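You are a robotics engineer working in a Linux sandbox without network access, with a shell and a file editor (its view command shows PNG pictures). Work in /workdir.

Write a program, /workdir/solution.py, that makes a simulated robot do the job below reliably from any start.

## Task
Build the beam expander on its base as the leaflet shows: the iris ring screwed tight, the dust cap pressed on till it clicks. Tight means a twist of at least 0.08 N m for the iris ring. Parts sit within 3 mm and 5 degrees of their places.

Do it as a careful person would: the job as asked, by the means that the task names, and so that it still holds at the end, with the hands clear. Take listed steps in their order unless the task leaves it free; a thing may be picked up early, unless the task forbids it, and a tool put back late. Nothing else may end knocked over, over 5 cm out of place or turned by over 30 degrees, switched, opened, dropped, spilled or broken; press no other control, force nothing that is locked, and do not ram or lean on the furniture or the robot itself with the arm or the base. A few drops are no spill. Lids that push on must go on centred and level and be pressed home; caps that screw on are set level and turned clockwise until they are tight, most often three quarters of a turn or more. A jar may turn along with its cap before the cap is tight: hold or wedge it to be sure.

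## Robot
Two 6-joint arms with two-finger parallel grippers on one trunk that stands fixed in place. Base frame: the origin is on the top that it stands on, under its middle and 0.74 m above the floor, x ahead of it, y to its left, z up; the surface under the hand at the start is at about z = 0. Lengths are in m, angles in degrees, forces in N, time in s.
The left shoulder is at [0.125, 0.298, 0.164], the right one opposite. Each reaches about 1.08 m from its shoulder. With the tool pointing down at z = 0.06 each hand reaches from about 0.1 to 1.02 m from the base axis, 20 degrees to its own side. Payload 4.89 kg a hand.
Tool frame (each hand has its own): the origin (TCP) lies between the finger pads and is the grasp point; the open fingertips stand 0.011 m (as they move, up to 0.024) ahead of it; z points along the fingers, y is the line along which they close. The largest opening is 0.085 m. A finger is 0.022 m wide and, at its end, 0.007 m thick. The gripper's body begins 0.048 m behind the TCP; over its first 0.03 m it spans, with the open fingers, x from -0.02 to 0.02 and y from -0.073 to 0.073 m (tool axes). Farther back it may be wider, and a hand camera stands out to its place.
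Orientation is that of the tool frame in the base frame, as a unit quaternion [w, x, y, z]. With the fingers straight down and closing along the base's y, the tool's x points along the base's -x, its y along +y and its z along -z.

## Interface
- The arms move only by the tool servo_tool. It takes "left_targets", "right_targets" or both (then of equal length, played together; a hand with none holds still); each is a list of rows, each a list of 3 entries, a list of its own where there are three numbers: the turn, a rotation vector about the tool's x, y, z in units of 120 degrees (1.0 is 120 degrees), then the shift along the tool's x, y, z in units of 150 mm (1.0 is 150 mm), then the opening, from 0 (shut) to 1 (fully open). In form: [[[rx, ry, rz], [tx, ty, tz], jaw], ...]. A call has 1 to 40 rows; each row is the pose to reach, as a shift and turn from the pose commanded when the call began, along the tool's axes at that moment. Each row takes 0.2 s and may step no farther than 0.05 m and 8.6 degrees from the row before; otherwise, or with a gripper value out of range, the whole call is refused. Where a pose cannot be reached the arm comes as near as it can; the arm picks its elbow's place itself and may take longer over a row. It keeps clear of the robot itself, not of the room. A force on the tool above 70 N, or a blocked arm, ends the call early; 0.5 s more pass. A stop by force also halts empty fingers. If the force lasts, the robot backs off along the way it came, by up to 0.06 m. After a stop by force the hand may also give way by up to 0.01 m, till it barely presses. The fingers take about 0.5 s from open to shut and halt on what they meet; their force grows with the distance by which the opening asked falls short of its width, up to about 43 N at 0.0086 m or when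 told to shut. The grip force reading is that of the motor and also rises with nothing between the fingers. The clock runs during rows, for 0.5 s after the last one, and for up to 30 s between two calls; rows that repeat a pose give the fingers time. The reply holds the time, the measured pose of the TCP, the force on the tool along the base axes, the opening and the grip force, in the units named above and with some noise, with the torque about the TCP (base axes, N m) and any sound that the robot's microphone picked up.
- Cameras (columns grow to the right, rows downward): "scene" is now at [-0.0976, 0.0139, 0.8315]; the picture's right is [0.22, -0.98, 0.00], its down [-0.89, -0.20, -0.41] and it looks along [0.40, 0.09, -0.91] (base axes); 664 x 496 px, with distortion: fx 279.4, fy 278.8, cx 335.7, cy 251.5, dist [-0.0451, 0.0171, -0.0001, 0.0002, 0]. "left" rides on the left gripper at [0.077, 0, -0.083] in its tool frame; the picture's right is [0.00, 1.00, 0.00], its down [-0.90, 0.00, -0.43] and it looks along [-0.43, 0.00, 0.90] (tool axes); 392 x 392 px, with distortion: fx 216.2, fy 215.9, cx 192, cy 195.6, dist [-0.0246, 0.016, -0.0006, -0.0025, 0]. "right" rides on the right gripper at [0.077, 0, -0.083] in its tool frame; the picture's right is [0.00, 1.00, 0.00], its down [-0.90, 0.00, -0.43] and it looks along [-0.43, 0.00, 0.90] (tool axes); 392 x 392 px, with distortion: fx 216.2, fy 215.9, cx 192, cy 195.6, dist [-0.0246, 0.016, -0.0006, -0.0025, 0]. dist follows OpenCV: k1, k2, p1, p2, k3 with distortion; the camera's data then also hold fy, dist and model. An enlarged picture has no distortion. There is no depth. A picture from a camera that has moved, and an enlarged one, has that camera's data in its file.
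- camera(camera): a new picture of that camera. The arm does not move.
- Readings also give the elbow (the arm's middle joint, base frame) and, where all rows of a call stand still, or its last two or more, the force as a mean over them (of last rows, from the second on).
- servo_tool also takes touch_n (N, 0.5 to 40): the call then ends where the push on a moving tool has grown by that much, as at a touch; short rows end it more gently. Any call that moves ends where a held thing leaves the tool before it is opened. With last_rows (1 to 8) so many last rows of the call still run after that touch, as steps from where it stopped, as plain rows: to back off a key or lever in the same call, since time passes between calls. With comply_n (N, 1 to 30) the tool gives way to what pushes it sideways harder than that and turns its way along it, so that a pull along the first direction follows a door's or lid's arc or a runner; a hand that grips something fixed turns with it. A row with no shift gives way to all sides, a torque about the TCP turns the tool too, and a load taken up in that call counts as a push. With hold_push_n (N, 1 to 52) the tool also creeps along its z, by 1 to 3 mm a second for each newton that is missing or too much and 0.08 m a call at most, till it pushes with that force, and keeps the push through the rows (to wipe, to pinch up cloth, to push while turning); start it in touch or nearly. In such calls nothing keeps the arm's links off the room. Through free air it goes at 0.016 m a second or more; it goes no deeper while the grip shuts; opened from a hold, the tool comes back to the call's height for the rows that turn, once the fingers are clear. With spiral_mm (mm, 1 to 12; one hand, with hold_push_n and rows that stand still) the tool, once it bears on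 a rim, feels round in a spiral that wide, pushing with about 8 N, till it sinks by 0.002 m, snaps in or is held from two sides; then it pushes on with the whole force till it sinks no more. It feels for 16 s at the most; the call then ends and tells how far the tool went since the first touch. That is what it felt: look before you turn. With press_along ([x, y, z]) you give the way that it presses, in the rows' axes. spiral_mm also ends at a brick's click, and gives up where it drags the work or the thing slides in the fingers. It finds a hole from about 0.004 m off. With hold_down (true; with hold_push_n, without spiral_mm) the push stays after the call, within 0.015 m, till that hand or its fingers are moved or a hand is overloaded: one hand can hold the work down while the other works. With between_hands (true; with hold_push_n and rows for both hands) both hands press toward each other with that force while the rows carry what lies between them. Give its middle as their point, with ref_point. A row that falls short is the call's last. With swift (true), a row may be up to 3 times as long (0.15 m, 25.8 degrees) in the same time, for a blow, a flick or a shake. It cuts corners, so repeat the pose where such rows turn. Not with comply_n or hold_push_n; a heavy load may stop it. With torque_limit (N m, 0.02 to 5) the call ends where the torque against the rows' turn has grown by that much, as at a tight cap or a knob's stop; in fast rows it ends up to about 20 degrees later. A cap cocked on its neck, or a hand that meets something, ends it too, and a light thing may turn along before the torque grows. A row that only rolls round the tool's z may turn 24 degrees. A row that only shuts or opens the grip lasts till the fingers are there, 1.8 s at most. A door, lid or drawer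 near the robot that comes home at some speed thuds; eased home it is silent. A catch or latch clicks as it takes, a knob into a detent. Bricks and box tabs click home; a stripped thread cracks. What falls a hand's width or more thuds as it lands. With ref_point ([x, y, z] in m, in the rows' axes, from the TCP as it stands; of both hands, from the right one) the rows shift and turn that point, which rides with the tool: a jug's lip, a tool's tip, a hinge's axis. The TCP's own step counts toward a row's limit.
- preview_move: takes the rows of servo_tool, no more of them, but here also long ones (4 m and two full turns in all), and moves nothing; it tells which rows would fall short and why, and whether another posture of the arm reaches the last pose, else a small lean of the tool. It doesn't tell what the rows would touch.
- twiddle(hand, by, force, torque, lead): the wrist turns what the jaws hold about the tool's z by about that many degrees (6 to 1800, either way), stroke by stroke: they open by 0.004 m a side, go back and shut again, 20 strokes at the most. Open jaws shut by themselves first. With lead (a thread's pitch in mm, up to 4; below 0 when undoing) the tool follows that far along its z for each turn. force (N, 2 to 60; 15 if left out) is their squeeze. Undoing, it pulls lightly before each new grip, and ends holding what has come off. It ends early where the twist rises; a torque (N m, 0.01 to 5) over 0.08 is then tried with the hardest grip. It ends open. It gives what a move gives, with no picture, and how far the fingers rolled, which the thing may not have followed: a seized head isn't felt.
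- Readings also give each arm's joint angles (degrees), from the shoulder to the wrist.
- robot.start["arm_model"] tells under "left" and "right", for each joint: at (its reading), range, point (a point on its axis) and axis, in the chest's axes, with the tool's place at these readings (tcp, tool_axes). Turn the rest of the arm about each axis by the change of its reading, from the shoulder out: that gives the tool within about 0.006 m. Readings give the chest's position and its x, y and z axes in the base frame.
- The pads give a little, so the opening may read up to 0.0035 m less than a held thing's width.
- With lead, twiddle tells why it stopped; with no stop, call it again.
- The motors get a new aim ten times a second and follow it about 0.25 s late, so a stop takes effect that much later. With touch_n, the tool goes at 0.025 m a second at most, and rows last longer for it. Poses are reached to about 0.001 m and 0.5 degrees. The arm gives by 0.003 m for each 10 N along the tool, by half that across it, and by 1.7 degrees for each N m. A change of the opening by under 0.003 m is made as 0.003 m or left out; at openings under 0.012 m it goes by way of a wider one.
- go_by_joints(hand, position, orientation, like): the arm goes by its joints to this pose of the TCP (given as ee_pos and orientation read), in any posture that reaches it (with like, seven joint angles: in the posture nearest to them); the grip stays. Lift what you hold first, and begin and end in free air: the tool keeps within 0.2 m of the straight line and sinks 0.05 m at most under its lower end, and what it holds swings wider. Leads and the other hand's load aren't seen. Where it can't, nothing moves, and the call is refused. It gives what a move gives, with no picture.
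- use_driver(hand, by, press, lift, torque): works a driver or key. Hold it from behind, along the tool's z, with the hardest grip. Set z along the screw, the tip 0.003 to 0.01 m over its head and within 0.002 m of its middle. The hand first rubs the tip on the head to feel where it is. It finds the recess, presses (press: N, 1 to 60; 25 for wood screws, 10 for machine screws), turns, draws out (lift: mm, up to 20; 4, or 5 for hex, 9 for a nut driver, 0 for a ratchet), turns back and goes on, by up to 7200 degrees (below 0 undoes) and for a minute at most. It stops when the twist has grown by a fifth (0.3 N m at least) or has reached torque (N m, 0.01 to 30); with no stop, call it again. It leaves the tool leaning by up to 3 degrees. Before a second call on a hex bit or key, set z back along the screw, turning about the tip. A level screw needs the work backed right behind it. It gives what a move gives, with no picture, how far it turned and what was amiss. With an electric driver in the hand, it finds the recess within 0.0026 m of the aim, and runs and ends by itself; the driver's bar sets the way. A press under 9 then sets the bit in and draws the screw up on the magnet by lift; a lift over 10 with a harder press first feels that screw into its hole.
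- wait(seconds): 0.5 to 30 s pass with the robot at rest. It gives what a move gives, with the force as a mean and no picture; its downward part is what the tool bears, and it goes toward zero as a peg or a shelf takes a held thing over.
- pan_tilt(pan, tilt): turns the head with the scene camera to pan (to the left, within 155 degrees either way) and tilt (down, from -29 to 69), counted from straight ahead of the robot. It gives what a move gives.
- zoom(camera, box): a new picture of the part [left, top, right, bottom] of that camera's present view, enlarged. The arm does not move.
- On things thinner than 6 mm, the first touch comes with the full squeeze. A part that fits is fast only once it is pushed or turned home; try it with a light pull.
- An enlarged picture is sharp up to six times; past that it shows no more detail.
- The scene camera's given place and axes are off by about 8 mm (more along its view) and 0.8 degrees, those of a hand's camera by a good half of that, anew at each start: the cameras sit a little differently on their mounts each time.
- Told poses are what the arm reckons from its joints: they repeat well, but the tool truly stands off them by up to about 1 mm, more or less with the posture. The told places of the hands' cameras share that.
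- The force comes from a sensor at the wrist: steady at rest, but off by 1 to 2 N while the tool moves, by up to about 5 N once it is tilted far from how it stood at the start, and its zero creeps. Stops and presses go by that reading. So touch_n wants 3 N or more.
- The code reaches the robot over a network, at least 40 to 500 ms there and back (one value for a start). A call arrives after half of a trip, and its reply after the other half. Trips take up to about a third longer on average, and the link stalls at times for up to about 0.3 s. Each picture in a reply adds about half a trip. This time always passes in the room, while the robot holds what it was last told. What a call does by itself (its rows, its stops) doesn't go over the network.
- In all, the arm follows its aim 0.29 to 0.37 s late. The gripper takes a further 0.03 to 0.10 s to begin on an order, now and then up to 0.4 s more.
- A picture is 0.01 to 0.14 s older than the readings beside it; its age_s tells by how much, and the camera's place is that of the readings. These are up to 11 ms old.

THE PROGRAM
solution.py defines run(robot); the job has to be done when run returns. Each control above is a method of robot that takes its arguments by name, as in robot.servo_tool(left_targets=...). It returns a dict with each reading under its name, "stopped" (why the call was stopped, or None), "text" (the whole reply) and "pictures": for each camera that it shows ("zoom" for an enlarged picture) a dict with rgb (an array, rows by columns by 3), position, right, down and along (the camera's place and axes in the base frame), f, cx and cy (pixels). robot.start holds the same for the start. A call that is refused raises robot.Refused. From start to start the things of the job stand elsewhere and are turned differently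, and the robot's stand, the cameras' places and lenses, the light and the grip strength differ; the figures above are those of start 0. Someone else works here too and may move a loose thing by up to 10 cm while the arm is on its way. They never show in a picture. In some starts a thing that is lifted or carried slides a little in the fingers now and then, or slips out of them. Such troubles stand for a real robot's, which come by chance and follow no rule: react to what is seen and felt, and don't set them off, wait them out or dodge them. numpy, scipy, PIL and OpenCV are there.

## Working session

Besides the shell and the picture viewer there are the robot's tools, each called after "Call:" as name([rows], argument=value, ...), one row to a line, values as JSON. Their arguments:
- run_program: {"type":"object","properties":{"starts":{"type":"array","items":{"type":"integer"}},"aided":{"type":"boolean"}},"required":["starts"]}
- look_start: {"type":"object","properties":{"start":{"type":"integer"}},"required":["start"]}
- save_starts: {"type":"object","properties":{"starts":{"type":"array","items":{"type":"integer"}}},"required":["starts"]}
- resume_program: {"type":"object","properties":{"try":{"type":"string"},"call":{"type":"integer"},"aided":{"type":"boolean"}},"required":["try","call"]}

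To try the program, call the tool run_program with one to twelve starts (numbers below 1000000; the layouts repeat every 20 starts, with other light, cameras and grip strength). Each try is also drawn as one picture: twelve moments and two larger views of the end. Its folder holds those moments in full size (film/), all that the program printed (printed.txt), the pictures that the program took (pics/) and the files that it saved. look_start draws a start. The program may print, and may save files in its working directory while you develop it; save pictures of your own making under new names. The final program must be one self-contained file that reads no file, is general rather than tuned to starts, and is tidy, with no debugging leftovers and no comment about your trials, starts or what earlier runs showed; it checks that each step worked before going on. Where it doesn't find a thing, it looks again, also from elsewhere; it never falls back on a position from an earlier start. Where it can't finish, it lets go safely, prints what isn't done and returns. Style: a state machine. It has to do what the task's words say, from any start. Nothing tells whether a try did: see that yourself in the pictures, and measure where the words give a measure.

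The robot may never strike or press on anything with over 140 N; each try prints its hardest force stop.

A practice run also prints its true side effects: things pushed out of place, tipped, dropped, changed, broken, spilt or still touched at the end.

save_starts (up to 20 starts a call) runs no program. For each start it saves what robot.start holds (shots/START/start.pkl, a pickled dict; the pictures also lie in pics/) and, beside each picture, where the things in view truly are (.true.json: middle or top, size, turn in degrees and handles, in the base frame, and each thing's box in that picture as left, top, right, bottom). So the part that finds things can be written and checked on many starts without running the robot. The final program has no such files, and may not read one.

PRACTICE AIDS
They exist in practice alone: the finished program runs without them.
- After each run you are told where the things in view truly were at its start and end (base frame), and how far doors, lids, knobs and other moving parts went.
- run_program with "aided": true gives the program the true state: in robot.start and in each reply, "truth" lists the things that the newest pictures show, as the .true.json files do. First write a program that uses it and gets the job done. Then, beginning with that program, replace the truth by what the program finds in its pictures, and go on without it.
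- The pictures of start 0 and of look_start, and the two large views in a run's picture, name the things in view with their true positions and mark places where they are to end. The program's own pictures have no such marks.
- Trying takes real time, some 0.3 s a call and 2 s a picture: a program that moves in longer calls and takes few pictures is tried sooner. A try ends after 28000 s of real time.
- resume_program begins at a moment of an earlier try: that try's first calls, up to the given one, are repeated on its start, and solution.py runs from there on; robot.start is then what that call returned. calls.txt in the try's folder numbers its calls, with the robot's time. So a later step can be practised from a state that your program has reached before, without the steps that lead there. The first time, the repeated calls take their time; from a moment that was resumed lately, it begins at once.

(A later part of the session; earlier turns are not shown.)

```bash
cd /workdir/dev && cat p30_vision.py p35_kit.py
```

```text
# ---------------------------------------------------------------- pictures and edge fitting

CAMERA_MOUNT = frame((77, 0, -82.7), np.array([Y, [-0.9026, 0, -0.4305], [-0.4305, 0, 0.9026]]).T)
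CAMERA_MOUNT[:3, :3] = Rotation.from_matrix(CAMERA_MOUNT[:3, :3]).as_matrix()
GOOD_FIT = 0.45


def camera_pose(picture):
    axes = np.array([picture["right"], picture["down"], picture["along"]]).T
    return frame(1000 * np.array(picture["position"]), Rotation.from_matrix(axes).as_matrix())


class View:
    """An enlarged picture (a pinhole camera) with the true pose of its camera."""

    def __init__(self, picture, camera, tool=None):
        self.rgb, self.camera, self.tool = picture["rgb"], camera, tool
        self.f, self.centre = picture["f"], np.array([picture["cx"], picture["cy"]])
        self.size = np.array(self.rgb.shape[1::-1])
        self.lifted = 255 * (self.rgb.astype(np.float32) / 255 + 0.01) ** 0.6
        self._slopes = {}

    def project(self, points):
        q = (points - self.camera[:3, 3]) @ self.camera[:3, :3]
        return self.centre + self.f * q[..., :2] / np.maximum(q[..., 2:], 1)

    def rays(self, pixels):
        d = (np.asarray(pixels, float) - self.centre) / self.f
        return unit(np.concatenate([d, np.ones_like(d[..., :1])], -1) @ self.camera[:3, :3].T)

    def at_height(self, pixels, z):
        d = self.rays(pixels)
        return self.camera[:3, 3] + d * (z - self.camera[2, 3]) / d[..., 2:]

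    def scale(self, point):
        """Pixels per mm at a point."""
        return self.f / ((point - self.camera[:3, 3]) @ self.camera[:3, 2])

    def holds(self, pixels, margin=3):
        return np.all((pixels > margin) & (pixels < self.size - 1 - margin), axis=-1)

    def sample(self, image, pixels):
        flat = pixels.reshape(-1, 2).astype(np.float32)
        rows = np.vstack([flat, np.zeros((-len(flat) % 1024, 2), np.float32)]).reshape(-1, 1024, 2)
        values = cv2.remap(image, rows, None, cv2.INTER_LINEAR)
        return values.reshape(-1, *image.shape[2:])[:len(flat)].reshape(pixels.shape[:-1] + image.shape[2:])

    def contrast(self, pixels, normals, blur):
        """How much of an edge runs across the normals at these pixels, from 0 to 1."""
        if blur not in self._slopes:
            smooth = cv2.GaussianBlur(self.lifted, (0, 0), blur)
            gx, gy = (cv2.Sobel(smooth, cv2.CV_32F, *order, scale=1 / 8) for order in ((1, 0), (0, 1)))
            tensor = np.dstack([(gx * gx).mean(2), (gx * gy).mean(2), (gy * gy).mean(2)])
            grain = np.sqrt(np.percentile(tensor[..., 0] + tensor[..., 2], 30))
            self._slopes[blur] = tensor, 3 * grain + 2 / blur
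        tensor, soft = self._slopes[blur]
        t = self.sample(tensor, pixels)
        nx, ny = normals[..., 0], normals[..., 1]
        across = t[..., 0] * nx * nx + 2 * t[..., 1] * nx * ny + t[..., 2] * ny * ny
        along = t[..., 0] + t[..., 2] - across
        slope = np.sqrt(np.maximum(across - 2 * along, 0))
        return slope / (slope + soft)


@dataclass
class Edges:
    """The edge points of a shape that a view shows, in the shape's frame."""
    view: View
    points: np.ndarray
    tangents: np.ndarray

    def pixels(self, T):
        return self.view.project(apply(T, self.points))

    def normals(self, T):
        step = unit(self.view.project(apply(T, self.points + 0.1 * self.tangents)) - self.pixels(T))
        return np.c_[-step[:, 1], step[:, 0]]

    def find(self, T, reach):
        """For each point: the offset (px) of the nearest clear edge in the picture, its weight, the normal."""
        normals = self.normals(T)
        blur = 1.0 if reach < 4 else 1.6
        offsets = np.arange(-np.ceil(2.2 * reach), np.ceil(2.2 * reach) + 0.1, 0.5)
        line = self.pixels(T)[:, None] + offsets[:, None] * normals[:, None]
        side = (normals[:, ::-1] * [1, -1])[:, None]
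        profile = np.mean([self.view.contrast(line + s * side, normals[:, None], blur) for s in (-1.5, 0, 1.5)], 0)
        before, here, after = profile[:, :-2], profile[:, 1:-1], profile[:, 2:]
        peaks = offsets[1:-1] + 0.25 * (after - before) / np.maximum(2 * here - before - after, 1e-6)
        worth = np.where((here > before) & (here >= after), here ** 2 * np.exp(-0.5 * (peaks / reach) ** 2), 0)
        best = (np.arange(len(worth)), worth.argmax(1))
        return np.where(worth[best] > 0, peaks[best], 0), worth[best], normals


def visible_edges(view, shape, T, screens=()):
    """screens are (shape, pose) pairs that may stand between the camera and the shape."""
    eye = view.camera[:3, 3]
    points, tangents = shape.outline(apply(inverse(T), eye))
    world = apply(T, points)
    seen = view.holds(view.project(world))
    for screen, S in screens:
        seen[seen] = ~screen.hides(apply(inverse(S), world[seen]), apply(inverse(S), eye))
    return Edges(view, points[seen], tangents[seen])


@dataclass
class Fit:
    pose: np.ndarray
    score: float = 0.0


def edge_score(edges, T):
    """The share of the points that lie on an edge of the picture."""
    if len(edges.points) < 12:
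        return 0.0
    offsets, weights, _ = edges.find(T, 1.5)
    return float(np.mean((np.abs(offsets) < 1.3) * np.minimum(weights / 0.2, 1)))


def refine(views, shape, T, spread, screens=(), pivot=None, prior=None, yaw=0.0):
    """Pull pose T onto the pictures' edges.

    spread is how far the pose may be from prior, along and about upright axes that are turned by yaw
    (0 holds one fixed).  It turns about the point of its own axis at the height pivot.
    """
    pivot = Z * (shape.height if pivot is None else pivot)
    prior = T if prior is None else prior
    axes, spread = rot(Z, yaw), np.array(spread, float)
    free = np.flatnonzero(spread)

    def moved(T, twist):
        return shifted(turned(T, rot(axes @ twist[3:], 1), apply(T, pivot)), axes @ twist[:3])

    for k, reach in enumerate((6, 4, 3, 2, 1.5, 1.2)):
        if k % 3 == 0:
            sets = [visible_edges(view, shape, T, screens) for view in views]
            if sum(len(edges.points) for edges in sets) < 12:
                return Fit(T)
            sets = [edges for edges in sets if len(edges.points)]
        for _ in range(2):
            drift = np.r_[(apply(T, pivot) - apply(prior, pivot)) @ axes, rotvec(T[:3, :3] @ prior[:3, :3].T) @ axes]
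            normal_matrix, pull = np.diag(spread[free] ** -2), -drift[free] / spread[free] ** 2
            for edges in sets:
                offsets, weights, normals = edges.find(T, reach)
                here = edges.pixels(T)
                J = np.array([((edges.pixels(moved(T, 0.01 * np.eye(6)[i])) - here) * normals).sum(1)
                              for i in free]).T / 0.01
                normal_matrix += J.T @ (J * weights[:, None]) / 4
                pull += J.T @ (offsets * weights) / 4
            twist = np.zeros(6)
            twist[free] = np.linalg.solve(normal_matrix, pull)
            T = moved(T, twist)
    counts = [len(edges.points) for edges in sets]
    return Fit(T, np.average([edge_score(edges, T) for edges in sets], weights=counts))


def search(view, shape, guesses, span, screens=(), keep=3):
    """The best few poses among the guesses, each slid level by up to span."""
    found = []
    for T in guesses:
        edges = visible_edges(view, shape, T, screens)
        if len(edges.points) < 12:
            continue
        pick = slice(None, None, 1 + len(edges.points) // 160)
        here, normals = edges.pixels(T)[pick], edges.normals(T)[pick]
        slides = np.array([edges.pixels(shifted(T, step))[pick] - here for step in (X, Y)])
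        step = 3 / view.scale(apply(T, edges.points.mean(0)))
        ticks = step * np.arange(-np.ceil(span / step), np.ceil(span / step) + 1)
        grid = np.stack(np.meshgrid(ticks, ticks, indexing="ij"), -1)
        scores = view.contrast(here + np.tensordot(grid, slides, 1), normals, 1.6).mean(-1)
        for i, j in np.argwhere(scores == ndimage.maximum_filter(scores, 3)):
            found.append((scores[i, j], T, grid[i, j]))
    found.sort(key=lambda entry: -entry[0])
    return [shifted(T, (*slide, 0)) for _, T, slide in found[:keep]]


def locate(view, shape, guesses, span, spread, screens=(), **options):
    """Search near the guesses, refine the best poses and return the one that fits best."""
    fits = [refine([view], shape, T, spread, screens, **options) for T in search(view, shape, guesses, span, screens)]
    return max(fits, key=lambda fit: fit.score, default=Fit(guesses[0]))


# ---------------------------------------------------------------- the kit

UPRIGHT, LYING, UPSIDE_DOWN = 0, 90, 180


@dataclass(frozen=True, eq=False)
class Kind:
    """A sort of part and the way it is put on."""
    name: str
    shape: Shape
    colour: str
    low: float = 2.0         # how far above its underside the fingertips stay
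    entry: float = 0.0       # how far above its seat it first meets what guides it
    tilts: tuple = (0,)      # the tool's tilts with which it can be seated
    square: bool = False
    two_way: bool = False    # either end may be up

    @property
    def radius(self):
        return self.shape.width * (0.68 if self.square else 0.5)

    def resting(self, at, yaw=0.0, pitch=UPRIGHT, floor=0.0):
        """The pose of such a part with its middle over a point."""
        middle = floor + (self.shape.width if pitch == LYING else self.shape.height) / 2
        return upright((*at[:2], middle), yaw) @ frame(R=rot(Y, pitch)) @ frame(-self.shape.height / 2 * Z)


BASE = Kind("base", base_shape(), "any", square=True)
STAND = Kind("rod stand", stand_shape(), "pale", square=True)
GREEN = Kind("green lens cell", cell_shape(), "green", low=6, entry=5)
GOLD = Kind("gold waveplate cell", cell_shape(), "yellow", low=9.5, entry=5)
PURPLE = Kind("purple lens cell", cell_shape(), "purple", low=6.5, entry=5)
SHORT_TUBE = Kind("short lens tube", tube_shape(15), "black", low=5, entry=10, two_way=True)
LONG_TUBE = Kind("long lens tube", tube_shape(30), "black", low=22, entry=10, two_way=True)
ROD = Kind("cage rod", rod_shape(), "pale", low=97, entry=28, tilts=(0, 20, 45), two_way=True)
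RED = Kind("red cage plate", plate_shape(False), "red", entry=82, tilts=(43,), square=True)
BLUE = Kind("blue cage plate", plate_shape(False), "blue", low=2.5, entry=40, square=True)
SILVER = Kind("silver end plate", plate_shape(True), "pale", low=2.5, entry=12, square=True)
IRIS = Kind("iris ring", iris_shape(), "plain", low=4, entry=7)
CAP = Kind("dust cap", cap_shape(), "yellow", low=3, entry=7)

# The leaflet's steps: what goes on, and where its underside sits on the base.
STEPS = [(GREEN, (0, 0, 49)), (SHORT_TUBE, (0, 0, 54)), *[(ROD, (*at, 26)) for at in ROD_HOLES],
         (RED, (0, 0, 69)), (GOLD, (0, 0, 76.7)), (LONG_TUBE, (0, 0, 81.7)), (BLUE, (0, 0, 111.7)),
         (PURPLE, (0, 0, 119.4)), (SHORT_TUBE, (0, 0, 124.4)), (SILVER, (0, 0, 139.4)),
         (IRIS, (0, 0, 152.1)), (CAP, (0, 0, 166.1))]


@dataclass(eq=False)
class Part:
    kind: Kind
    pose: np.ndarray

    def middle(self):
        return apply(self.pose, self.kind.shape.height / 2 * Z)

    def heights(self):
        """How low and how high it reaches."""
        z = apply(self.pose, self.kind.shape.hull)[:, 2]
        return z.min(), z.max()

    def pitch(self):
        return 90 * round(lean_of(self.pose) / 90)

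    def spine(self):
        """The part as spheres along its axis."""
        height, radius = self.kind.shape.height, self.kind.radius
        count = int(np.ceil(height / max(radius, 10)))
        return np.c_[apply(self.pose, np.outer((np.arange(count) + 0.5) / count * height, Z)), np.full(count, radius)]

    def posts(self):
        """The part as upright cylinders: (x, y, radius, top)."""
        if self.kind is STAND:
            return [(*apply(self.pose, x * X)[:2], 22, 27) for x in np.linspace(-54, 54, 7)]
        if self.pitch() != LYING:
            return [(*self.middle()[:2], self.kind.radius, self.heights()[1])]
        return [(x, y, r + 2, z + r) for x, y, z, r in self.spine()]
```

```bash
cd /workdir/dev && cat p36_survey.py p40_arm.py
```

```text
# ---------------------------------------------------------------- finding things on the table

PLAN_SCALE = 1.5
TABLE_COLOUR = np.array([0.40, 0.49, 0.51], np.float32)
HUES = {"red": (0, 18), "yellow": (45, 22), "green": (135, 30), "blue": (222, 20), "purple": (280, 30)}


class Plan(View):
    """Views from one place, joined into one that looks straight down on a stretch of the table."""

    def __init__(self, views, low, high):
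        eye, axes = views[0].camera[:3, 3], np.array([-Y, -X, -Z]).T
        size = (PLAN_SCALE * np.subtract(high, low)[::-1]).astype(int)
        f, (cy, cx) = PLAN_SCALE * eye[2], PLAN_SCALE * (high - eye[:2])
        total = np.zeros((*size[::-1], 4), np.float32)
        for view in views:
            lens = np.array([[view.f, 0, view.centre[0]], [0, view.f, view.centre[1]], [0, 0, 1]])
            warp = np.array([[f, 0, cx], [0, f, cy], [0, 0, 1]]) @ axes.T @ view.camera[:3, :3] @ np.linalg.inv(lens)
            weight = np.outer(*(np.bartlett(n) for n in view.size[::-1]))[..., None]
            total += cv2.warpPerspective(np.dstack([view.rgb * weight, weight]).astype(np.float32), warp, size)
        super().__init__(dict(rgb=total[..., :3] / (total[..., 3:] + 1e-6), f=f, cx=cx, cy=cy), frame(eye, axes))
        self.masks, self.free = self._sort_colours()

    def _sort_colours(self):
        """A mask for each colour of the kit, with the bare table as the measure of the light, and the table's mask."""
        rgb = cv2.GaussianBlur(self.rgb / 255, (0, 0), 0.8)
        hue, strength, value = cv2.split(cv2.cvtColor(rgb, cv2.COLOR_RGB2HSV))
        bare = (abs(hue - 190) < 35) & (abs(strength - 0.22) < 0.14) & (value > 0.2)
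        light = cv2.resize(np.dstack([rgb * bare[..., None], bare]), self.size // 24, interpolation=cv2.INTER_AREA)
        light = cv2.GaussianBlur(light, (0, 0), 1.5) + 1e-3 * light.mean((0, 1)) + 1e-9
        rgb = rgb * TABLE_COLOUR / cv2.resize(light[..., :3] / light[..., 3:], self.size)
        hue, strength, value = cv2.split(cv2.cvtColor(rgb, cv2.COLOR_RGB2HSV))
        masks = {name: (strength > 0.42) & (value > 0.13) & (abs(wrap(hue - middle)) < half)
                 for name, (middle, half) in HUES.items()}
        vivid = ndimage.binary_dilation(np.any(list(masks.values()), 0), iterations=2)
        masks["black"] = ~vivid & (value < 0.29)
        masks["pale"] = ~vivid & (value >= 0.29) & (rgb[..., 0] > 0.93 * rgb[..., 2])
        masks["plain"] = masks["black"] | masks["pale"]
        masks["any"] = vivid | masks["plain"]
        patches = ndimage.label(ndimage.binary_opening(bare, iterations=3))[0]
        table = np.argwhere(patches == 1 + np.bincount(patches.ravel(), minlength=2)[1:].argmax())[:, ::-1]
        table = ndimage.binary_erosion(self._filled(table), iterations=int(10 * PLAN_SCALE))
        return {name: ndimage.binary_fill_holes(mask) for name, mask in masks.items()}, table

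    def _filled(self, pixels):
        """The convex hull of some pixels, as a mask."""
        mask = np.zeros(self.size[::-1], np.uint8)
        if len(pixels):
            cv2.fillConvexPoly(mask, cv2.convexHull(np.round(np.clip(pixels, -1e4, 1e4)).astype(np.int32)), 1)
        return mask > 0

    def exclude(self, posts):
        """Look for no parts in what these posts cover."""
        ring = np.array([rot(Z, a) @ X for a in range(0, 360, 30)])
        for x, y, radius, top in posts:
            self.free &= ~self._filled(self.project(np.vstack([[x, y, z] + (radius + 3) * ring for z in (0, top)])))

    def shows(self, point):
        """Whether a point is in view over the free table."""
        pixel = self.project(point)
        return bool(self.holds(pixel) and self.free[int(pixel[1]), int(pixel[0])])

    def backdrop(self):
        """Posts for what rises behind the work: the leaflet, which leans back, and the wall."""
        side, radius = int(150 * PLAN_SCALE), 16
        wide = cv2.morphologyEx(self.masks["any"].astype(np.uint8), cv2.MORPH_OPEN, np.ones((side // 2, side)),
                                borderType=cv2.BORDER_CONSTANT, borderValue=0)
        wide[int(self.project(380 * X)[1]):] = 0
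        depth = np.cumsum(wide[::-1], 0)[::-1] / PLAN_SCALE
        posts = []
        for column in range(0, self.size[0], int(24 * PLAN_SCALE)):
            if depth[0, column] > 2 * radius:
                x, y, _ = self.at_height((column, np.flatnonzero(wide[:, column])[-1]), 0)
                posts += [(x + back, y, radius, min(2 * (back + radius), 270)) for back in range(radius, 170, 22)]
        return posts

    def spot(self, kind, pitch, count):
        """The likeliest few poses of a part, by its outline in its colour's mask."""
        shrink = 3
        mask, free = (cv2.resize(image.astype(np.float32), None, fx=1 / shrink, fy=1 / shrink,
                                 interpolation=cv2.INTER_AREA) for image in (self.masks[kind.colour], self.free))
        reach = int(max(kind.shape.width, kind.shape.height) * 0.7 * PLAN_SCALE / shrink) + 8
        period = 180 if pitch == LYING or kind is STAND else 90 if kind.square and kind is not BASE else 1
        yaws, matches = np.arange(0, period, 3 if kind is ROD else 10), []
        for yaw in yaws:
            outline = reach - apply(kind.resting((0, 0), yaw, pitch), kind.shape.hull)[:, 1::-1] * PLAN_SCALE / shrink
            inner = cv2.fillConvexPoly(np.zeros((2 * reach + 1,) * 2, np.uint8),
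                                       cv2.convexHull(np.round(outline).astype(np.int32)), 1)
            away = cv2.distanceTransform(1 - inner, cv2.DIST_L2, 3)
            outer = (away > 2) & (away < 6)
            matches.append(cv2.filter2D(mask, -1, inner / inner.sum() - outer / outer.sum()))
        match, best = np.max(matches, 0) * free, np.argmax(matches, 0)
        found = []
        while len(found) < count and match.max() > 0.4:
            row, column = np.unravel_index(match.argmax(), match.shape)
            T = kind.resting((0, 0), yaws[best[row, column]], pitch)
            at = self.at_height(shrink * np.array([column, row]) + (shrink - 1) / 2, Part(kind, T).middle()[2])
            found.append(shifted(T, at * [1, 1, 0]))
            cv2.circle(match, (int(column), int(row)), reach // 2, 0, -1)
        return found

    def overlap(self, part):
        """How well the part's silhouette agrees with its colour's mask, from 0 to 1."""
        inner = self._filled(self.project(apply(part.pose, part.kind.shape.hull)))
        near = cv2.dilate(inner.astype(np.uint8), np.ones((21, 21))) > 0
        mask = self.masks[part.kind.colour]
        return (mask & inner).sum() / max((mask & near | inner).sum(), 1)

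    def recognise(self, kind, pitches, floor=lambda point: 0.0):
        """Parts that the plan may show, each with how well it does so."""
        found = []
        for pitch in pitches:
            for T in self.spot(kind, pitch, 6):
                middle = Part(kind, T).middle()
                T = shifted(T, (middle - self.camera[:3, 3]) * floor(middle) / (middle[2] - self.camera[2, 3]))
                turns = range(0, 90, 6) if kind is BASE else (-5, 0, 5) if kind.square or pitch == LYING else (0,)
                fit = locate(self, kind.shape, [turned(T, rot(Z, turn), middle) for turn in turns], 8,
                             (4, 4, 0, 0, 0, 5), pivot=kind.shape.height / 2)
                part = Part(kind, fit.pose)
                found.append((fit.score * self.overlap(part) ** 2, part))
        return sorted(found, key=lambda entry: -entry[0])


# ---------------------------------------------------------------- arms

FULL_OPENING = 85.0
SHOULDER_HEIGHT, UPPER_ARM, FOREARM, WRIST_OFFSET, WRIST_LINK, HAND_LENGTH = 164, 425, 392, 134, 100, 242
NEAREST_REACH, ARM_SPANS, ROLL_LIMIT = 268, (160, 795), 166
PARK_HEIGHT = 430.0


class Trouble(Exception):
    """A step did not work out; the state machine decides what to try next."""


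class Dropped(Trouble):
    """The part has left the fingers."""


def hand_spheres(opening):
    """The gripper and its camera as spheres (x, y, z, radius) in the tool's frame."""
    half, tip = opening / 2, fingertip(opening)
    side = [(6, half + 4, tip - 6, 6), (-6, half + 4, tip - 6, 6), (0, half + 6, tip - 22, 12),
            (0, half + 17, tip - 48, 17), (0, half / 2 + 42, -48, 17), (0, 58, -70, 18), (0, 22, -85, 25)]
    middle = [(0, 0, -72, 26), (0, 0, -115, 42), (0, 0, -160, 44), (0, 0, -200, 44), (-40, 0, -103, 26),
              (79, 0, -100, 27), (52, 0, -112, 14)]
    return np.array(side + [(x, -y, z, r) for x, y, z, r in side] + middle, float)


class Hand:
    """One arm with its gripper and camera."""

    def __init__(self, robot, side):
        self.robot, self.side = robot, side
        self.inward = 1 if side == "right" else -1
        self.foot = 1000 * np.array([*robot.start["arm_model"][side]["point"][0][:2], 0])
        self.mount = CAMERA_MOUNT
        self.rest = self._high_pose(-self.inward * 145, 540)
        self.calibrated = self.parked = False
        self.load = None          # the part in the fingers, posed in the tool's frame
        self.asked_opening = FULL_OPENING
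        self._read(robot.start)
        self.aim = self.pose

    # Readings

    def _read(self, reply):
        w, x, y, z = reply[self.side + "_orientation"]
        self.pose = frame(1000 * np.array(reply[self.side + "_ee_pos"]), Rotation.from_quat([x, y, z, w]).as_matrix())
        self.opening = 1000 * reply[self.side + "_width"]
        self.force = np.array(reply[self.side + "_wrist_force"])
        self.moment = np.array(reply[self.side + "_moment"])
        self.stopped, self.text = reply["stopped"], reply["text"]

    def wait(self, seconds=0.5):
        self._read(self.robot.wait(seconds=seconds))

    def look(self, point, radius):
        """An enlarged picture of what lies within radius of a point."""
        lens = self.robot.start["pictures"][self.side]
        q = apply(inverse(self.pose @ self.mount), point)
        size = np.array(lens["rgb"].shape[1::-1])
        half = np.clip(lens["f"] * radius * np.linalg.norm(q) / q[2] ** 2, size.min() / 12, size.min() / 2)
        middle = np.clip([lens["cx"], lens["cy"]] + lens["f"] * q[:2] / q[2], half, size - half)
        box = [int(v) for v in np.r_[middle - half, middle + half]]
        picture = self.robot.zoom(camera=self.side, box=box)["pictures"]["zoom"]
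        tool = frame(self.pose[:3, 3], camera_pose(picture)[:3, :3] @ CAMERA_MOUNT[:3, :3].T)
        return View(picture, tool @ self.mount, tool)

    def screens(self, with_load=False):
        """What of the hand may hide things from its camera."""
        load = [(self.load.kind.shape, self.pose @ self.load.pose)] if with_load and self.load else []
        return [(fingers(self.opening), self.pose)] + load

    # Kinematics

    def posture(self, T):
        """The arm's joints (shoulder, elbow, three of the wrist), its heading and the last joint's angle."""
        wrist = T[:3, 3] - HAND_LENGTH * T[:3, 2]
        out = (wrist - self.foot) * [1, 1, 0]
        reach = max(np.linalg.norm(out), WRIST_OFFSET + 1)
        bearing = heading(out) - self.inward * np.degrees(np.arcsin(WRIST_OFFSET / reach))
        ahead, left = rot(Z, bearing)[:, :2].T
        link = unit(np.cross(T[:3, 2], left))
        bend = wrist - WRIST_LINK * link
        first = bend - self.inward * WRIST_OFFSET * left
        shoulder = self.foot + SHOULDER_HEIGHT * Z
        span = np.clip(np.linalg.norm(first - shoulder), 100, UPPER_ARM + FOREARM - 1)
        along = (UPPER_ARM ** 2 - FOREARM ** 2 + span ** 2) / (2 * span)
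        line = unit(first - shoulder)
        elbow = shoulder + along * line + np.sqrt(max(UPPER_ARM ** 2 - along ** 2, 0)) * np.cross(line, left)
        roll = np.degrees(np.arctan2(T[:3, 1] @ link, -T[:3, 0] @ link))
        return (shoulder + self.inward * WRIST_OFFSET * left, elbow, first, bend, wrist), bearing, roll

    def reaches(self, T):
        (shoulder, _, first, bend, wrist), _, roll = self.posture(T)
        nearest = NEAREST_REACH - np.clip(wrist[2] - HAND_LENGTH - 60, 0, 120) / 4
        return (np.linalg.norm((wrist - self.foot)[:2]) > nearest and bend[2] > 65 and abs(roll) < ROLL_LIMIT
                and ARM_SPANS[0] < np.linalg.norm(first - shoulder) < ARM_SPANS[1])

    def strain(self, T):
        """How awkward a pose is: near the end of the last joint's range, or of the arm's reach."""
        (shoulder, _, first, _, _), _, roll = self.posture(T)
        return abs(roll) / 60 + max(np.linalg.norm(first - shoulder) - 700, 0) / 20

    def raised(self, T, height):
        """The pose taken up to a height, and as far towards the arm's foot as it must be to stay in reach."""
        out = unit((T[:3, 3] - HAND_LENGTH * T[:3, 2] - self.foot) * [1, 1, 0])
        poses = [shifted(T, (height - T[2, 3]) * Z - back * out) for back in range(0, 200, 15)]
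        return next(filter(self.reaches, poses), poses[0])

    def spheres(self, T, opening):
        """The hand and the arm as spheres in the base frame."""
        (shoulder, elbow, first, bend, wrist), _, _ = self.posture(T)
        own = hand_spheres(opening)
        offset = shoulder - self.foot - SHOULDER_HEIGHT * Z
        links = [(wrist, bend, 3, 52), (bend, first, 4, 52), (first, elbow, 8, 48),
                 (elbow + offset, (elbow + offset + shoulder) / 2, 4, 62)]
        return np.vstack([np.c_[apply(T, own[:, :3]), own[:, 3]]]
                         + [np.c_[np.linspace(a, b, count), np.full(count, r)] for a, b, count, r in links])

    def path(self, A, B, step=40.0, turn=7.5, round_foot=False):
        """Poses from A to B, straight or round the arm's foot, turning the way that the last joint allows."""
        (_, from_bearing, from_roll), (_, to_bearing, to_roll) = self.posture(A), self.posture(B)
        swing = wrap(to_bearing) - wrap(from_bearing)
        spin = wrap(tool_yaw(B) - tool_yaw(A) - swing + to_roll - from_roll) + swing - to_roll + from_roll
        rest = rotvec(A[:3, :3].T @ rot(Z, -spin) @ B[:3, :3])
        a, b = A[:3, 3] - self.foot, B[:3, 3] - self.foot
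        arc = wrap(heading(b) - heading(a) - swing) + swing if round_foot else 0.0
        b = rot(Z, -arc) @ b
        length = np.linalg.norm(b - a) + abs(np.radians(arc)) * max(np.linalg.norm(a[:2]), np.linalg.norm(b[:2]))
        count = int(np.ceil(max(length / step, (abs(spin) + np.linalg.norm(rest)) / turn, 1)))
        shares = np.arange(1, count + 1) / count
        if count > 2 and step > 10:
            speeds = np.r_[0.3, 0.7, np.ones(count - 2), 0.7, 0.3]
            shares = np.cumsum(speeds) / speeds.sum()
        return [frame(self.foot + rot(Z, s * arc) @ (a + s * (b - a)), rot(Z, s * spin) @ A[:3, :3] @ rot(rest, s))
                for s in shares]

    # Motion

    def _rows(self, poses):
        steps = [inverse(self.aim) @ T for T in poses]
        jaw = float(np.clip(self.asked_opening / FULL_OPENING, 0, 1))
        return {self.side + "_targets": [[(rotvec(S[:3, :3]) / 120).tolist(), (S[:3, 3] / 150).tolist(), jaw]
                                         for S in steps]}

    def play(self, poses, **options):
        """Run through the poses.  Returns False if a touch or a twist ended the move early."""
        while poses:
            turned = [np.linalg.norm(rotvec(self.aim[:3, :3].T @ T[:3, :3])) > 165 for T in poses[:40]]
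            count = turned.index(True) if any(turned) else len(turned)
            self._read(self.robot.servo_tool(**self._rows(poses[:count]), **options))
            if self.load and self.opening < self.asked_opening + 1.2:
                self.aim, lost, self.load = self.pose, self.load, None
                raise Dropped(f"the {lost.kind.name} slipped out of the fingers")
            if self.stopped:
                self.aim = self.pose
                return False
            goal, poses = poses[count - 1], poses[count:]
            self._track(goal, options)
        return True

    def _track(self, goal, options):
        """The rows count from the commanded pose, which is not told: follow it through the readings' scatter."""
        if "hold_push_n" in options or "comply_n" in options:
            self.aim = self.pose
        elif "touch_n" in options:
            self.aim = goal
        else:
            gap = inverse(goal) @ self.pose
            self.aim = nudged(goal, np.clip(np.r_[gap[:3, 3], rotvec(gap[:3, :3])], -1, 1) * np.repeat([0.3, 0.1], 3))

    def follow(self, legs, step):
        """Move freely along (goal, whether round the foot) legs and come to rest at the last goal."""
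        poses, start = [], self.aim
        for goal, round_foot in legs:
            poses += self.path(start, goal, step, round_foot=round_foot)
            start = goal
        self.parked = False
        if not self.play(poses + [goal]):
            raise Trouble(f"the {self.side} arm was stopped: {self.stopped}")
        gap = inverse(goal) @ self.pose
        if np.linalg.norm(gap[:3, 3]) > 5 or np.linalg.norm(rotvec(gap[:3, :3])) > 3:
            raise Trouble(f"the {self.side} arm fell short of its goal")

    def go(self, goal, step=40.0):
        self.follow([(goal, False)], step)

    def feel(self, *legs, force=5.0):
        """Move along (goal, mm a row) legs till the push has grown by force.  Returns True if it did."""
        poses, start = [], self.aim
        for goal, step in legs:
            poses += self.path(start, goal, step)
            start = goal
        return not self.play(poses, touch_n=force)

    def set_opening(self, opening):
        self.asked_opening = opening
        self.play([self.aim] * 2)

    def grip(self, part):
        """Shut on a part and take it as the load."""
        width = part.kind.shape.width
        self.set_opening(width - 4.5)
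        if not -2.5 < self.opening - width < 1.5:
            self.set_opening(width + 10)
            raise Trouble(f"the fingers did not get the {part.kind.name}")
        pose = inverse(self.pose) @ part.pose
        self.load = Part(part.kind, shifted(pose, -Part(part.kind, pose).middle()[1] * Y))

    def release(self, gap=8.0):
        opening, self.load = self.load.kind.shape.width + gap, None
        self.set_opening(opening)

    def _high_pose(self, bearing, reach=400):
        return pointing_down(self.foot + rot(Z, bearing) @ (reach * X) + PARK_HEIGHT * Z, bearing)

    def park(self):
        """Swing the arm back over its own side, out of the other arm's way and of the head camera's view."""
        if not self.parked:
            front = self._high_pose(np.clip(heading(self.aim[:3, 3] - self.foot), -50, 50))
            up = self.raised(self.aim, max(self.aim[2, 3], 330))
            behind = self._high_pose(-self.inward * 130)
            self.follow([(up, False), (front, False), (behind, True), (self.rest, False)], 44)
            self.parked = True

    def unpark(self):
        if self.parked:
            self.follow([(self._high_pose(-self.inward * 130), False), (self._high_pose(self.inward * 35), True)], 44)
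```

```bash
cd /workdir/dev && cat p50_bench.py p60_calib.py p70_handling.py
```

```text
# ---------------------------------------------------------------- the bench

MAST = [(0, 0, 52, 65), *[(x, 0, 36, 112) for x in (48, 0, -48, -96)],
        *[(-0.23 * (z - 140), 0, 24, z) for z in range(160, 900, 40)]]
HEAD_AREA = np.array([-40, -640]), np.array([720, 640])
LIKELY_PART = 0.35


class Bench:
    """What stands on the table.  Obstacles are posts: (x, y, radius, top)."""

    def __init__(self, robot):
        self.robot = robot
        self.hands = [Hand(robot, "right"), Hand(robot, "left")]
        self.base = self.stand = None
        self.built = []                # posed in the base's own frame
        self.loose, self.backdrop = [], []
        self.head_error = np.zeros(3)
        self.spoilt = []               # tool poses that have led to trouble

    def tower(self, *more):
        """The base with what has been built on it, in the base's own frame."""
        return Assembly([(BASE.shape, np.eye(4))] + [(part.kind.shape, part.pose) for part in (*self.built, *more)])

    def missing(self):
        """How many parts of each kind are neither built in nor known to lie somewhere."""
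        return Counter(kind for kind, _ in STEPS) - Counter(part.kind for part in self.built + self.loose)

    def floor(self, point):
        """The height of what a part over this point lies on."""
        if np.linalg.norm(point[:2] - self.base[:2, 3]) < 55:
            return 12.0
        on_stand = self.stand and np.all(abs(apply(inverse(self.stand.pose), point)[:2]) < (68, 18))
        return 26.0 if on_stand else 0.0

    # Finding things

    def head_plan(self):
        """The table as the head camera sees it, joined from enlarged pictures."""
        self.robot.pan_tilt(pan=0, tilt=62)
        lens = self.robot.camera(camera="scene")["pictures"]["scene"]
        whole = View(lens, camera_pose(lens))
        corners = whole.project(np.array([[a[0], b[1], 0] for a in HEAD_AREA for b in HEAD_AREA]))
        first, size = np.maximum(corners.min(0), 0), whole.size / 5
        last = np.minimum(corners.max(0), whole.size) - size
        columns, rows = (np.linspace(a, b, 1 + int(np.ceil((b - a) / (n - 6)))) for a, b, n in zip(first, last, size))
        boxes = [[int(k) for k in (u, v, u + size[0], v + size[1])] for u in columns for v in rows]
        tiles = [self.robot.zoom(camera="scene", box=box)["pictures"]["zoom"] for box in boxes]
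        return Plan([View(tile, shifted(camera_pose(tile), self.head_error)) for tile in tiles], *HEAD_AREA)

    def survey(self):
        """Find the leaflet, the base, the rod stand and the loose parts with the head camera."""
        for hand in self.hands:
            hand.park()
        plan = self.head_plan()
        self.backdrop = plan.backdrop()
        plan.exclude(self.backdrop)
        self._find_base(plan)
        plan.exclude([(*self.base[:2, 3], 29, self.tower().height)])
        worth, stand = max(plan.recognise(STAND, [UPRIGHT]), key=lambda entry: entry[0], default=(0, None))
        if worth > LIKELY_PART:
            self.stand = stand
        hidden, self.loose = [part for part in self.loose if not plan.shows(part.middle())], []
        self.gather(plan)
        self.loose += [part for part in hidden if self.missing()[part.kind] and self._vacant(part)]

    def _find_base(self, plan):
        yaws = np.arange(-42, 45, 6) + (0 if self.base is None else yaw_of(self.base))
        fits = [locate(plan, self.tower(), [upright(T[:3, 3], yaw) for yaw in yaws], 8, (4, 4, 0, 0, 0, 5))
                for T in plan.spot(BASE, UPRIGHT, 2)]
        fit = max(fits, key=lambda fit: fit.score, default=Fit(None))
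        if self.base is None:
            if fit.score < GOOD_FIT:
                raise Trouble("the base is not in view")
            green = cv2.blur(plan.masks["green"].astype(np.float32), (13, 13))
            self.base = max((fit.pose @ upright((0, 0, 0), turn) for turn in (0, 90, 180, 270)),
                            key=lambda T: plan.sample(green, plan.project(apply(T, [FIBRE_TIP]))))
        elif fit.score > GOOD_FIT and apart(fit.pose, self.base) > 8:
            self.base = fit.pose

    def gather(self, plan):
        """Take the missing parts that a plan shows in among the loose ones."""
        if self.stand:
            screens = [(STAND.shape, self.stand.pose), (self.tower(), self.base)]
            for at in STAND_HOLES:
                rod = Part(ROD, self.stand.pose @ upright((*at, 4)))
                if self.missing()[ROD] and self._vacant(rod):
                    fit = refine([plan], ROD.shape, rod.pose, (2, 2, 0, 2, 2, 0), screens, pivot=10)
                    if fit.score > GOOD_FIT:
                        self.loose.append(Part(ROD, fit.pose))
        plan.exclude([post for part in self._standing_about() for post in part.posts()])
        found = [entry for kind in self.missing()
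                 for entry in plan.recognise(kind, [LYING] if kind is ROD else [UPRIGHT, LYING], self.floor)]
        for worth, part in sorted(found, key=lambda entry: -entry[0]):
            if worth > LIKELY_PART and self.missing()[part.kind] and self._vacant(part):
                self.loose.append(part)

    def _vacant(self, part):
        return all(np.linalg.norm(part.middle() - other.middle()) > 20 for other in self.loose)

    def _standing_about(self):
        return self.loose + [self.stand] * bool(self.stand)

    def correct_head(self, error):
        """Move all that the head camera has seen by the error that a hand's camera has found."""
        self.head_error = self.head_error + error
        self.backdrop = [np.add(post, [*error[:2], 0, 0]) for post in self.backdrop]
        for part in self._standing_about():
            part.pose = shifted(part.pose, error)

    # Keeping clear

    def posts(self, but=None):
        """All obstacles but one part, or but the base with what is on it."""
        posts = [*MAST, *self.backdrop] + [(*hand.foot[:2], 85, 240) for hand in self.hands]
        posts += [post for part in self._standing_about() if part is not but for post in part.posts()]
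        if but is not BASE:
            posts += [(*apply(self.base, x * X)[:2], radius, top) for x, radius, top in BASE_POSTS]
            posts += [post for part in self.built for post in Part(part.kind, self.base @ part.pose).posts()]
        return np.array(posts, float)

    def room(self, hand, poses, opening, posts, load=None):
        """The least gap between the arm (with a load) at these poses and the posts or the other, parked arm."""
        spheres = [hand.spheres(T, opening) for T in poses]
        spheres = np.vstack(spheres + [Part(load.kind, T @ load.pose).spine() for T in poses if load])
        aside = np.linalg.norm(spheres[:, None, :2] - posts[:, :2], axis=2) - posts[:, 2]
        above = spheres[:, 2:3] - posts[:, 3]
        gaps = np.where((aside > 0) & (above > 0), np.hypot(aside, above), np.maximum(aside, above)).min(1)
        other = next(other for other in self.hands if other is not hand)
        theirs = other.spheres(other.rest, FULL_OPENING)
        between = (np.linalg.norm(spheres[:, None, :3] - theirs[:, :3], axis=2) - theirs[:, 3]).min(1) - 15
        return (np.minimum(gaps, between) - spheres[:, 3]).min()

    def best(self, hand, options, opening, but=None, enough=16.0):
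        """Of several options (each a list of tool poses) the roomiest and handiest one, with its rating."""
        rated, posts = [(-np.inf, None)], self.posts(but)
        for poses in options:
            if all(hand.reaches(T) for T in poses):
                room = self.room(hand, poses, opening, posts)
                strain = max(hand.strain(T) for T in poses)
                spoilt = sum(apart(T, poses[0]) < 30 and np.linalg.norm(rotvec(T[:3, :3].T @ poses[0][:3, :3])) < 20
                             for T in self.spoilt)
                if room > 1:
                    rated.append((min(room, enough) - strain - 8 * spoilt, poses))
        return max(rated, key=lambda entry: entry[0])

    def use(self, hand):
        """Only one arm is over the table at a time."""
        for other in self.hands:
            if other is not hand:
                other.park()
        hand.unpark()

    def travel(self, hand, goal, margin=14.0):
        """Go up, across and down to the goal, by the lowest way that is clear."""
        start, load, posts, ways = hand.aim, hand.load, self.posts(), []
        lowest = 185.0
        if load:
            lowest = 45 + max(T[2, 3] - Part(load.kind, T @ load.pose).heights()[0] for T in (start, goal))
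        margin = min(margin, self.room(hand, [start, goal], hand.asked_opening, posts, load) - 1)
        for height in np.arange(max(goal[2, 3], lowest), 490, 20):
            up, over = hand.raised(start, max(height, start[2, 3])), hand.raised(goal, height)
            for round_foot in (False, True):
                across = hand.path(up, over, 25, 12, round_foot)
                if all(hand.reaches(T) for T in across[1:]):
                    poses = hand.path(start, up, 25) + across + hand.path(over, goal, 25)
                    ways.append((min(self.room(hand, poses, hand.asked_opening, posts, load), margin), up, over, round_foot))
            if any(way[0] == margin for way in ways):
                break
        room, up, over, round_foot = max(ways, key=lambda way: way[0], default=(-np.inf, None, None, None))
        if room < min(margin, 2):
            raise Trouble(f"the {hand.side} arm has no clear way")
        legs = [(T, T is over and round_foot) for T, before in ((up, start), (over, up), (goal, over))
                if T is goal or not np.allclose(T, before, atol=1e-3)]
        hand.follow(legs, step=30 if load else 42)


# ---------------------------------------------------------------- hand camera calibration

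# Where the top of the base is put in the tool's frame, the tool's turn and its tilt.
CALIBRATION_VIEWS = [((40, 0, 130), 0, 0), ((0, 0, 60), 0, 0), ((70, 0, 70), 0, 0), ((30, 60, 90), 0, 0),
                     ((30, -60, 90), 0, 0), ((20, 0, 60), -80, 0), ((0, 0, 60), -40, 30), ((30, 0, 70), 0, -12),
                     ((0, 0, 60), 40, 30), ((20, 0, 60), 80, 0), ((50, 0, 60), 160, 0), ((50, 0, 60), -160, 0)]


def adjust_mount(sightings, base):
    """The base's pose and the camera's mount that best explain edges seen from several tool poses."""
    def unpack(x):
        return upright(base[:3, 3] + x[:3], yaw_of(base) + x[3]), nudged(CAMERA_MOUNT, x[4:])

    def misfit(x):
        pose, mount = unpack(x)
        terms = [x[4:] / np.repeat([6, 1], 3), [pose[2, 3] / 0.5]]
        for edges, pixels, normals, weights in sightings:
            edges.view.camera = edges.view.tool @ mount
            off = ((edges.pixels(pose) - pixels) * normals).sum(1) / edges.view.scale(base[:3, 3]) / 0.15
            terms.append(np.sign(off) * np.sqrt(2 * (np.hypot(1, off) - 1) * weights * 3 / len(off)))
        return np.concatenate(terms)

    return unpack(least_squares(misfit, np.zeros(10)).x)


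def calibrate(bench, hand):
    """Find how the hand's camera sits on its mount, and with that where the base stands."""
    shape, sightings = BASE.shape, []
    hand.asked_opening = FULL_OPENING

    def viewpoints(yaw):
        top = apply(bench.base, shape.height * Z)
        poses = [facing(top, spot, yaw + turn, tilt) for spot, turn, tilt in CALIBRATION_VIEWS]
        return [T if hand.reaches(T) and bench.room(hand, [T], FULL_OPENING, bench.posts()) > 15 else None for T in poses]

    natural = heading(bench.base[:3, 3] - hand.foot)
    yaw = max(natural + np.array([0, -30, 30, -60, 60, -90, 90, -120, 120]),
              key=lambda yaw: sum(T is not None for T in viewpoints(yaw)[:10]))
    for index in range(len(CALIBRATION_VIEWS)):
        T = viewpoints(yaw)[index]
        if T is None or len(sightings) == 10:
            continue
        bench.travel(hand, T)
        view = hand.look(apply(bench.base, 48 * Z), 38 if sightings else 60)
        turns = (0,) if sightings else (-6, 0, 6)
        guesses = [bench.base @ upright((0, 0, 0), turn) for turn in turns]
        fit = locate(view, shape, guesses, 12 if sightings else 30, (6, 6, 8, 1, 1, 4), hand.screens())
        fit = refine([view], shape, fit.pose, (6, 6, 8, 1, 1, 4), hand.screens())
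        if fit.score < GOOD_FIT:
            continue
        edges = visible_edges(view, shape, fit.pose, hand.screens())
        offsets, weights, normals = edges.find(fit.pose, 1.2)
        sightings.append((edges, edges.pixels(fit.pose) + offsets[:, None] * normals, normals, weights))
        bench.base, hand.mount = adjust_mount(sightings, upright(fit.pose[:3, 3] * [1, 1, 0], yaw_of(fit.pose)))
    if len(sightings) < 6:
        raise Trouble(f"the {hand.side} camera saw the base too seldom")
    hand.calibrated = True


# ---------------------------------------------------------------- planning how to move a part

FINGER_GAP = 10.0                               # how much wider than a part the fingers open to take it
SHIFTING_TILTS = (0, 20, -20, 35, -35, 55)
TURNING_TILTS = ((-35, 55), (55, -35))          # at the pick and at the put-down: a quarter turn


@dataclass
class Move:
    """A way to take a part, and either seat it or put it down again handier."""
    hand: Hand
    part: Part
    grasp: np.ndarray
    viewpoint: np.ndarray
    last_tilt: float
    seating: bool


def corner_drop(tilt):
    """How far a tilted fingertip's corner lies under its middle."""
    return 11 * abs(np.sin(np.radians(tilt)))


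def grasps(part, tilt, last_tilt, seating):
    """The tool poses that take a part with one tilt, such that it can be let go with another."""
    kind, pitch, turn = part.kind, part.pitch(), np.sign(last_tilt - tilt)
    axis = heading(part.pose[:3, 2])
    if pitch == LYING:
        yaws = [axis + 90 + 90 * turn] if turn and not kind.two_way else [axis, axis + 180]
        low = 0.8 if kind is ROD else 2 if turn else max(2, kind.shape.width / 2 - 12)
        aside, half = 0.0, kind.shape.height / 2
    else:
        yaws = yaw_of(part.pose) + np.arange(0, 360, 90 if kind.square else 15)
        low = kind.low if seating else 2
        aside, half = (3 if kind.square else -8) * np.sin(np.radians(tilt)), kind.shape.width / 2
    if turn:
        aside = turn * (half - (58 if kind is ROD else 2) - corner_drop(last_tilt))
    tips = np.r_[part.middle()[:2], part.heights()[0] + low + corner_drop(tilt)]
    return [facing(tips + rot(Z, yaw) @ (aside * X), fingertip(kind.shape.width) * Z, yaw, tilt) for yaw in yaws]


def viewpoint(part, grasp):
    """A pose over a grasp from which the camera looks down on the part."""
    over = shifted(grasp, 65 * Z)
    gap = (part.middle() - (over @ CAMERA_MOUNT)[:3, 3]) * [0.6, 0.6, 0]
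    return shifted(over, unit(gap) * min(np.linalg.norm(gap), 45))


def squared_up(kind, pose):
    """The same pose of a held part, counted with its y along the fingers' closing line."""
    if kind.two_way and pose[2, 2] > 0.2:
        pose = pose @ frame(kind.shape.height * Z, rot(Y, 180))
    spin = heading(pose[:3, :3].T @ Y) - 90
    return pose @ upright((0, 0, 0), 90 * round(spin / 90) if kind.square else spin)


def seatings(bench, kind, seat, held):
    """For each way round: the tool's pose with the part seated, above the tower, and beside that to look."""
    caged = kind is not ROD and any(part.kind is ROD and part.heights()[1] > seat[2] for part in bench.built)
    rise = max(bench.tower().height - seat[2], kind.entry) + (22 if kind is ROD else 10)
    options = []
    for turn in range(0, 360, 90 if caged else 15):
        seated = bench.base @ upright(seat, turn) @ inverse(held)
        back = unit(-seated[:3, 0] * [1, 1, 0]) * (1 if tool_tilt(seated) < 20 else -1.6)
        over = shifted(seated, rise * Z)
        options.append([seated, over, shifted(over, (kind.radius + 22) * back)])
    return options


def best_seating(bench, hand, kind, seat, held):
    return bench.best(hand, seatings(bench, kind, seat, held), kind.shape.width + 8, None if kind is ROD else BASE)


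def ways_to_take(part):
    """Tilt at the pick, tilt at the end, whether it ends on the seat, and what speaks against it."""
    kind, pitch = part.kind, part.pitch()
    shifts = [(tilt, tilt, False, 8 + abs(tilt) / 15) for tilt in SHIFTING_TILTS]
    if pitch == UPRIGHT:
        return [(tilt, tilt, True, tilt / 15) for tilt in kind.tilts] + shifts * (kind is not ROD)
    turns = [(-35, 55, True, 0)] if kind is ROD else [(*tilts, False, 0) for tilts in TURNING_TILTS]
    return turns + shifts


def plan_move(bench, kind, seat):
    """The best way to get a loose part of this kind nearer to its seat, or None."""
    rated = [(-np.inf, None)]
    for part in (part for part in bench.loose if part.kind is kind):
        for tilt, last_tilt, seating, cost in ways_to_take(part):
            for hand in bench.hands:
                options = [[G, viewpoint(part, G), hand.raised(G, 220)]
                           for G in grasps(part, tilt, last_tilt, seating) if hand.reaches(G)]
                rating, poses = bench.best(hand, options, kind.shape.width + FINGER_GAP, part)
                if poses and seating:
                    held = squared_up(kind, inverse(poses[0]) @ part.pose)
                    rating = min(rating, best_seating(bench, hand, kind, seat, held)[0] + 4)
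                if np.isfinite(rating):
                    rated.append((rating - cost - 3 * hand.parked, Move(hand, part, *poses[:2], last_tilt, seating)))
    return max(rated, key=lambda entry: entry[0])[1]


def settled(part, at):
    """The pose that a part, held about level, takes when put on the table over a point."""
    axis = part.pose[:3, 2]
    level = unit(axis * ([1, 1, 0] if part.pitch() == LYING else [0, 0, 1]))
    flat = Part(part.kind, turned(part.pose, turn_onto(axis, level), part.middle()))
    return shifted(flat.pose, np.r_[at - flat.middle()[:2], -flat.heights()[0]])


def putting_down(bench, hand, tilt):
    """The tool's pose for putting its load on a roomy spot that both arms reach well."""
    load, posts = hand.load, bench.posts()
    spots = np.mgrid[180:460:15, -240:241:15].reshape(2, -1).T
    room = (np.linalg.norm(spots[:, None] - posts[:, :2], axis=2) - posts[:, 2] - np.minimum(posts[:, 3], 150) / 3).min(1)
    reach = np.min([np.linalg.norm(spots - other.foot[:2], axis=1) for other in bench.hands], 0)
    worth = np.minimum(room, 70) - np.linalg.norm(spots - hand.pose[:2, 3], axis=1) / 30 - np.maximum(380 - reach, 0)
    options = []
    for at in spots[np.argsort(-worth)[:30:6]]:
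        for yaw in range(0, 360, 20):
            pose = settled(Part(load.kind, pointing_down((0, 0, 0), yaw, tilt) @ load.pose), at)
            options.append([shifted(pose @ inverse(load.pose), z * Z) for z in (0, 40)])
    options = [poses for poses in options
               if bench.room(hand, poses[:1], load.kind.shape.width, posts, load) > 5] or options
    return bench.best(hand, options, load.kind.shape.width + FINGER_GAP, enough=35)[1]


# ---------------------------------------------------------------- measuring with a hand's camera

def look_at(hand, part, margin):
    """A view of a part, or of the head of a standing rod, and the shape that is to be seen in it."""
    shape = part.kind.shape
    if part.kind is ROD and part.pitch() == UPRIGHT:
        return hand.look(apply(part.pose, 118 * Z), 8 + margin), ROD_HEAD
    return hand.look(part.middle(), np.hypot(part.kind.radius, shape.height / 2) + margin), shape


def measure_load(hand):
    """Find how the part sits in the fingers: the grip turns it a little, and it may have slid down."""
    kind, screens = hand.load.kind, hand.screens()
    standing_rod = kind is ROD and Part(kind, hand.pose @ hand.load.pose).pitch() != LYING
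    held = squared_up(kind, hand.load.pose)
    view, shape = look_at(hand, Part(kind, shifted(hand.pose @ held, -5 * Z)), 10)
    prior = view.tool @ held
    guesses = [shifted(prior, -slide * Z) for slide in np.arange(0, 30 if standing_rod else 12, 1.5)]
    grip = np.clip(apply(inverse(held), 10 * Z)[2], 0, kind.shape.height)
    spread = (0.2, 1, 10, 0, 0, 0) if standing_rod else (0.5, 1, 5, 2, 4, 2)
    fit = locate(view, shape, guesses, 1.0, spread, screens, pivot=grip, prior=prior, yaw=tool_yaw(view.tool))
    if fit.score < GOOD_FIT:
        raise Trouble(f"the {kind.name} is not seen in the fingers")
    pose = fit.pose
    if standing_rod:
        across = unit(view.tool[:3, 0] * [1, 1, 0])
        foot = locate(hand.look(pose[:3, 3], 15), ROD_FOOT, [shifted(pose, s * across) for s in range(-8, 9)], 0,
                      (1, 0.3, 0, 0, 0, 0), screens, yaw=tool_yaw(view.tool))
        if foot.score > GOOD_FIT:
            axis = apply(pose, kind.shape.height * Z) - foot.pose[:3, 3]
            pose = frame(foot.pose[:3, 3], turn_onto(pose[:3, 2], axis) @ pose[:3, :3])
    hand.load.pose = inverse(view.tool) @ pose


def measure_tower(bench, hand, height, *more):
    """Find the base again from the edges of what stands on it, round about this height."""
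    view, tower, screens = hand.look(apply(bench.base, height * Z), 36), bench.tower(*more), hand.screens(True)
    fit = refine([view], tower, bench.base, (3, 3, 0.3, 0, 0, 2), screens, height)
    if fit.score < GOOD_FIT + 0.1:
        guesses = [bench.base @ upright((0, 0, 0), turn) for turn in (-4, 0, 4)]
        fit = locate(view, tower, guesses, 12, (3, 3, 0.3, 0, 0, 2), screens, pivot=height)
    if fit.score < GOOD_FIT:
        raise Trouble("the base is not where it was")
    bench.base = fit.pose
    return view


def is_seated(bench, hand, part):
    """Whether the picture shows a part, posed in the base's frame, at that place."""
    if part.kind is ROD:
        view, shape = look_at(hand, Part(ROD, bench.base @ part.pose), 8)
    else:
        view, shape = measure_tower(bench, hand, part.heights()[1] - 5, part), part.kind.shape
    seat = bench.base @ part.pose
    spread = (1, 1, 3, 0, 0, 0) if part.kind is ROD else (1, 1, 3, 4, 4, 2)
    fit = refine([view], shape, seat, spread, [*hand.screens(), (bench.tower(), bench.base)])
    top = part.kind.shape.height * Z
    return (fit.score > GOOD_FIT and lean_of(fit.pose) < 4
            and np.linalg.norm(apply(fit.pose, top) - apply(seat, top)) < 2)
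```

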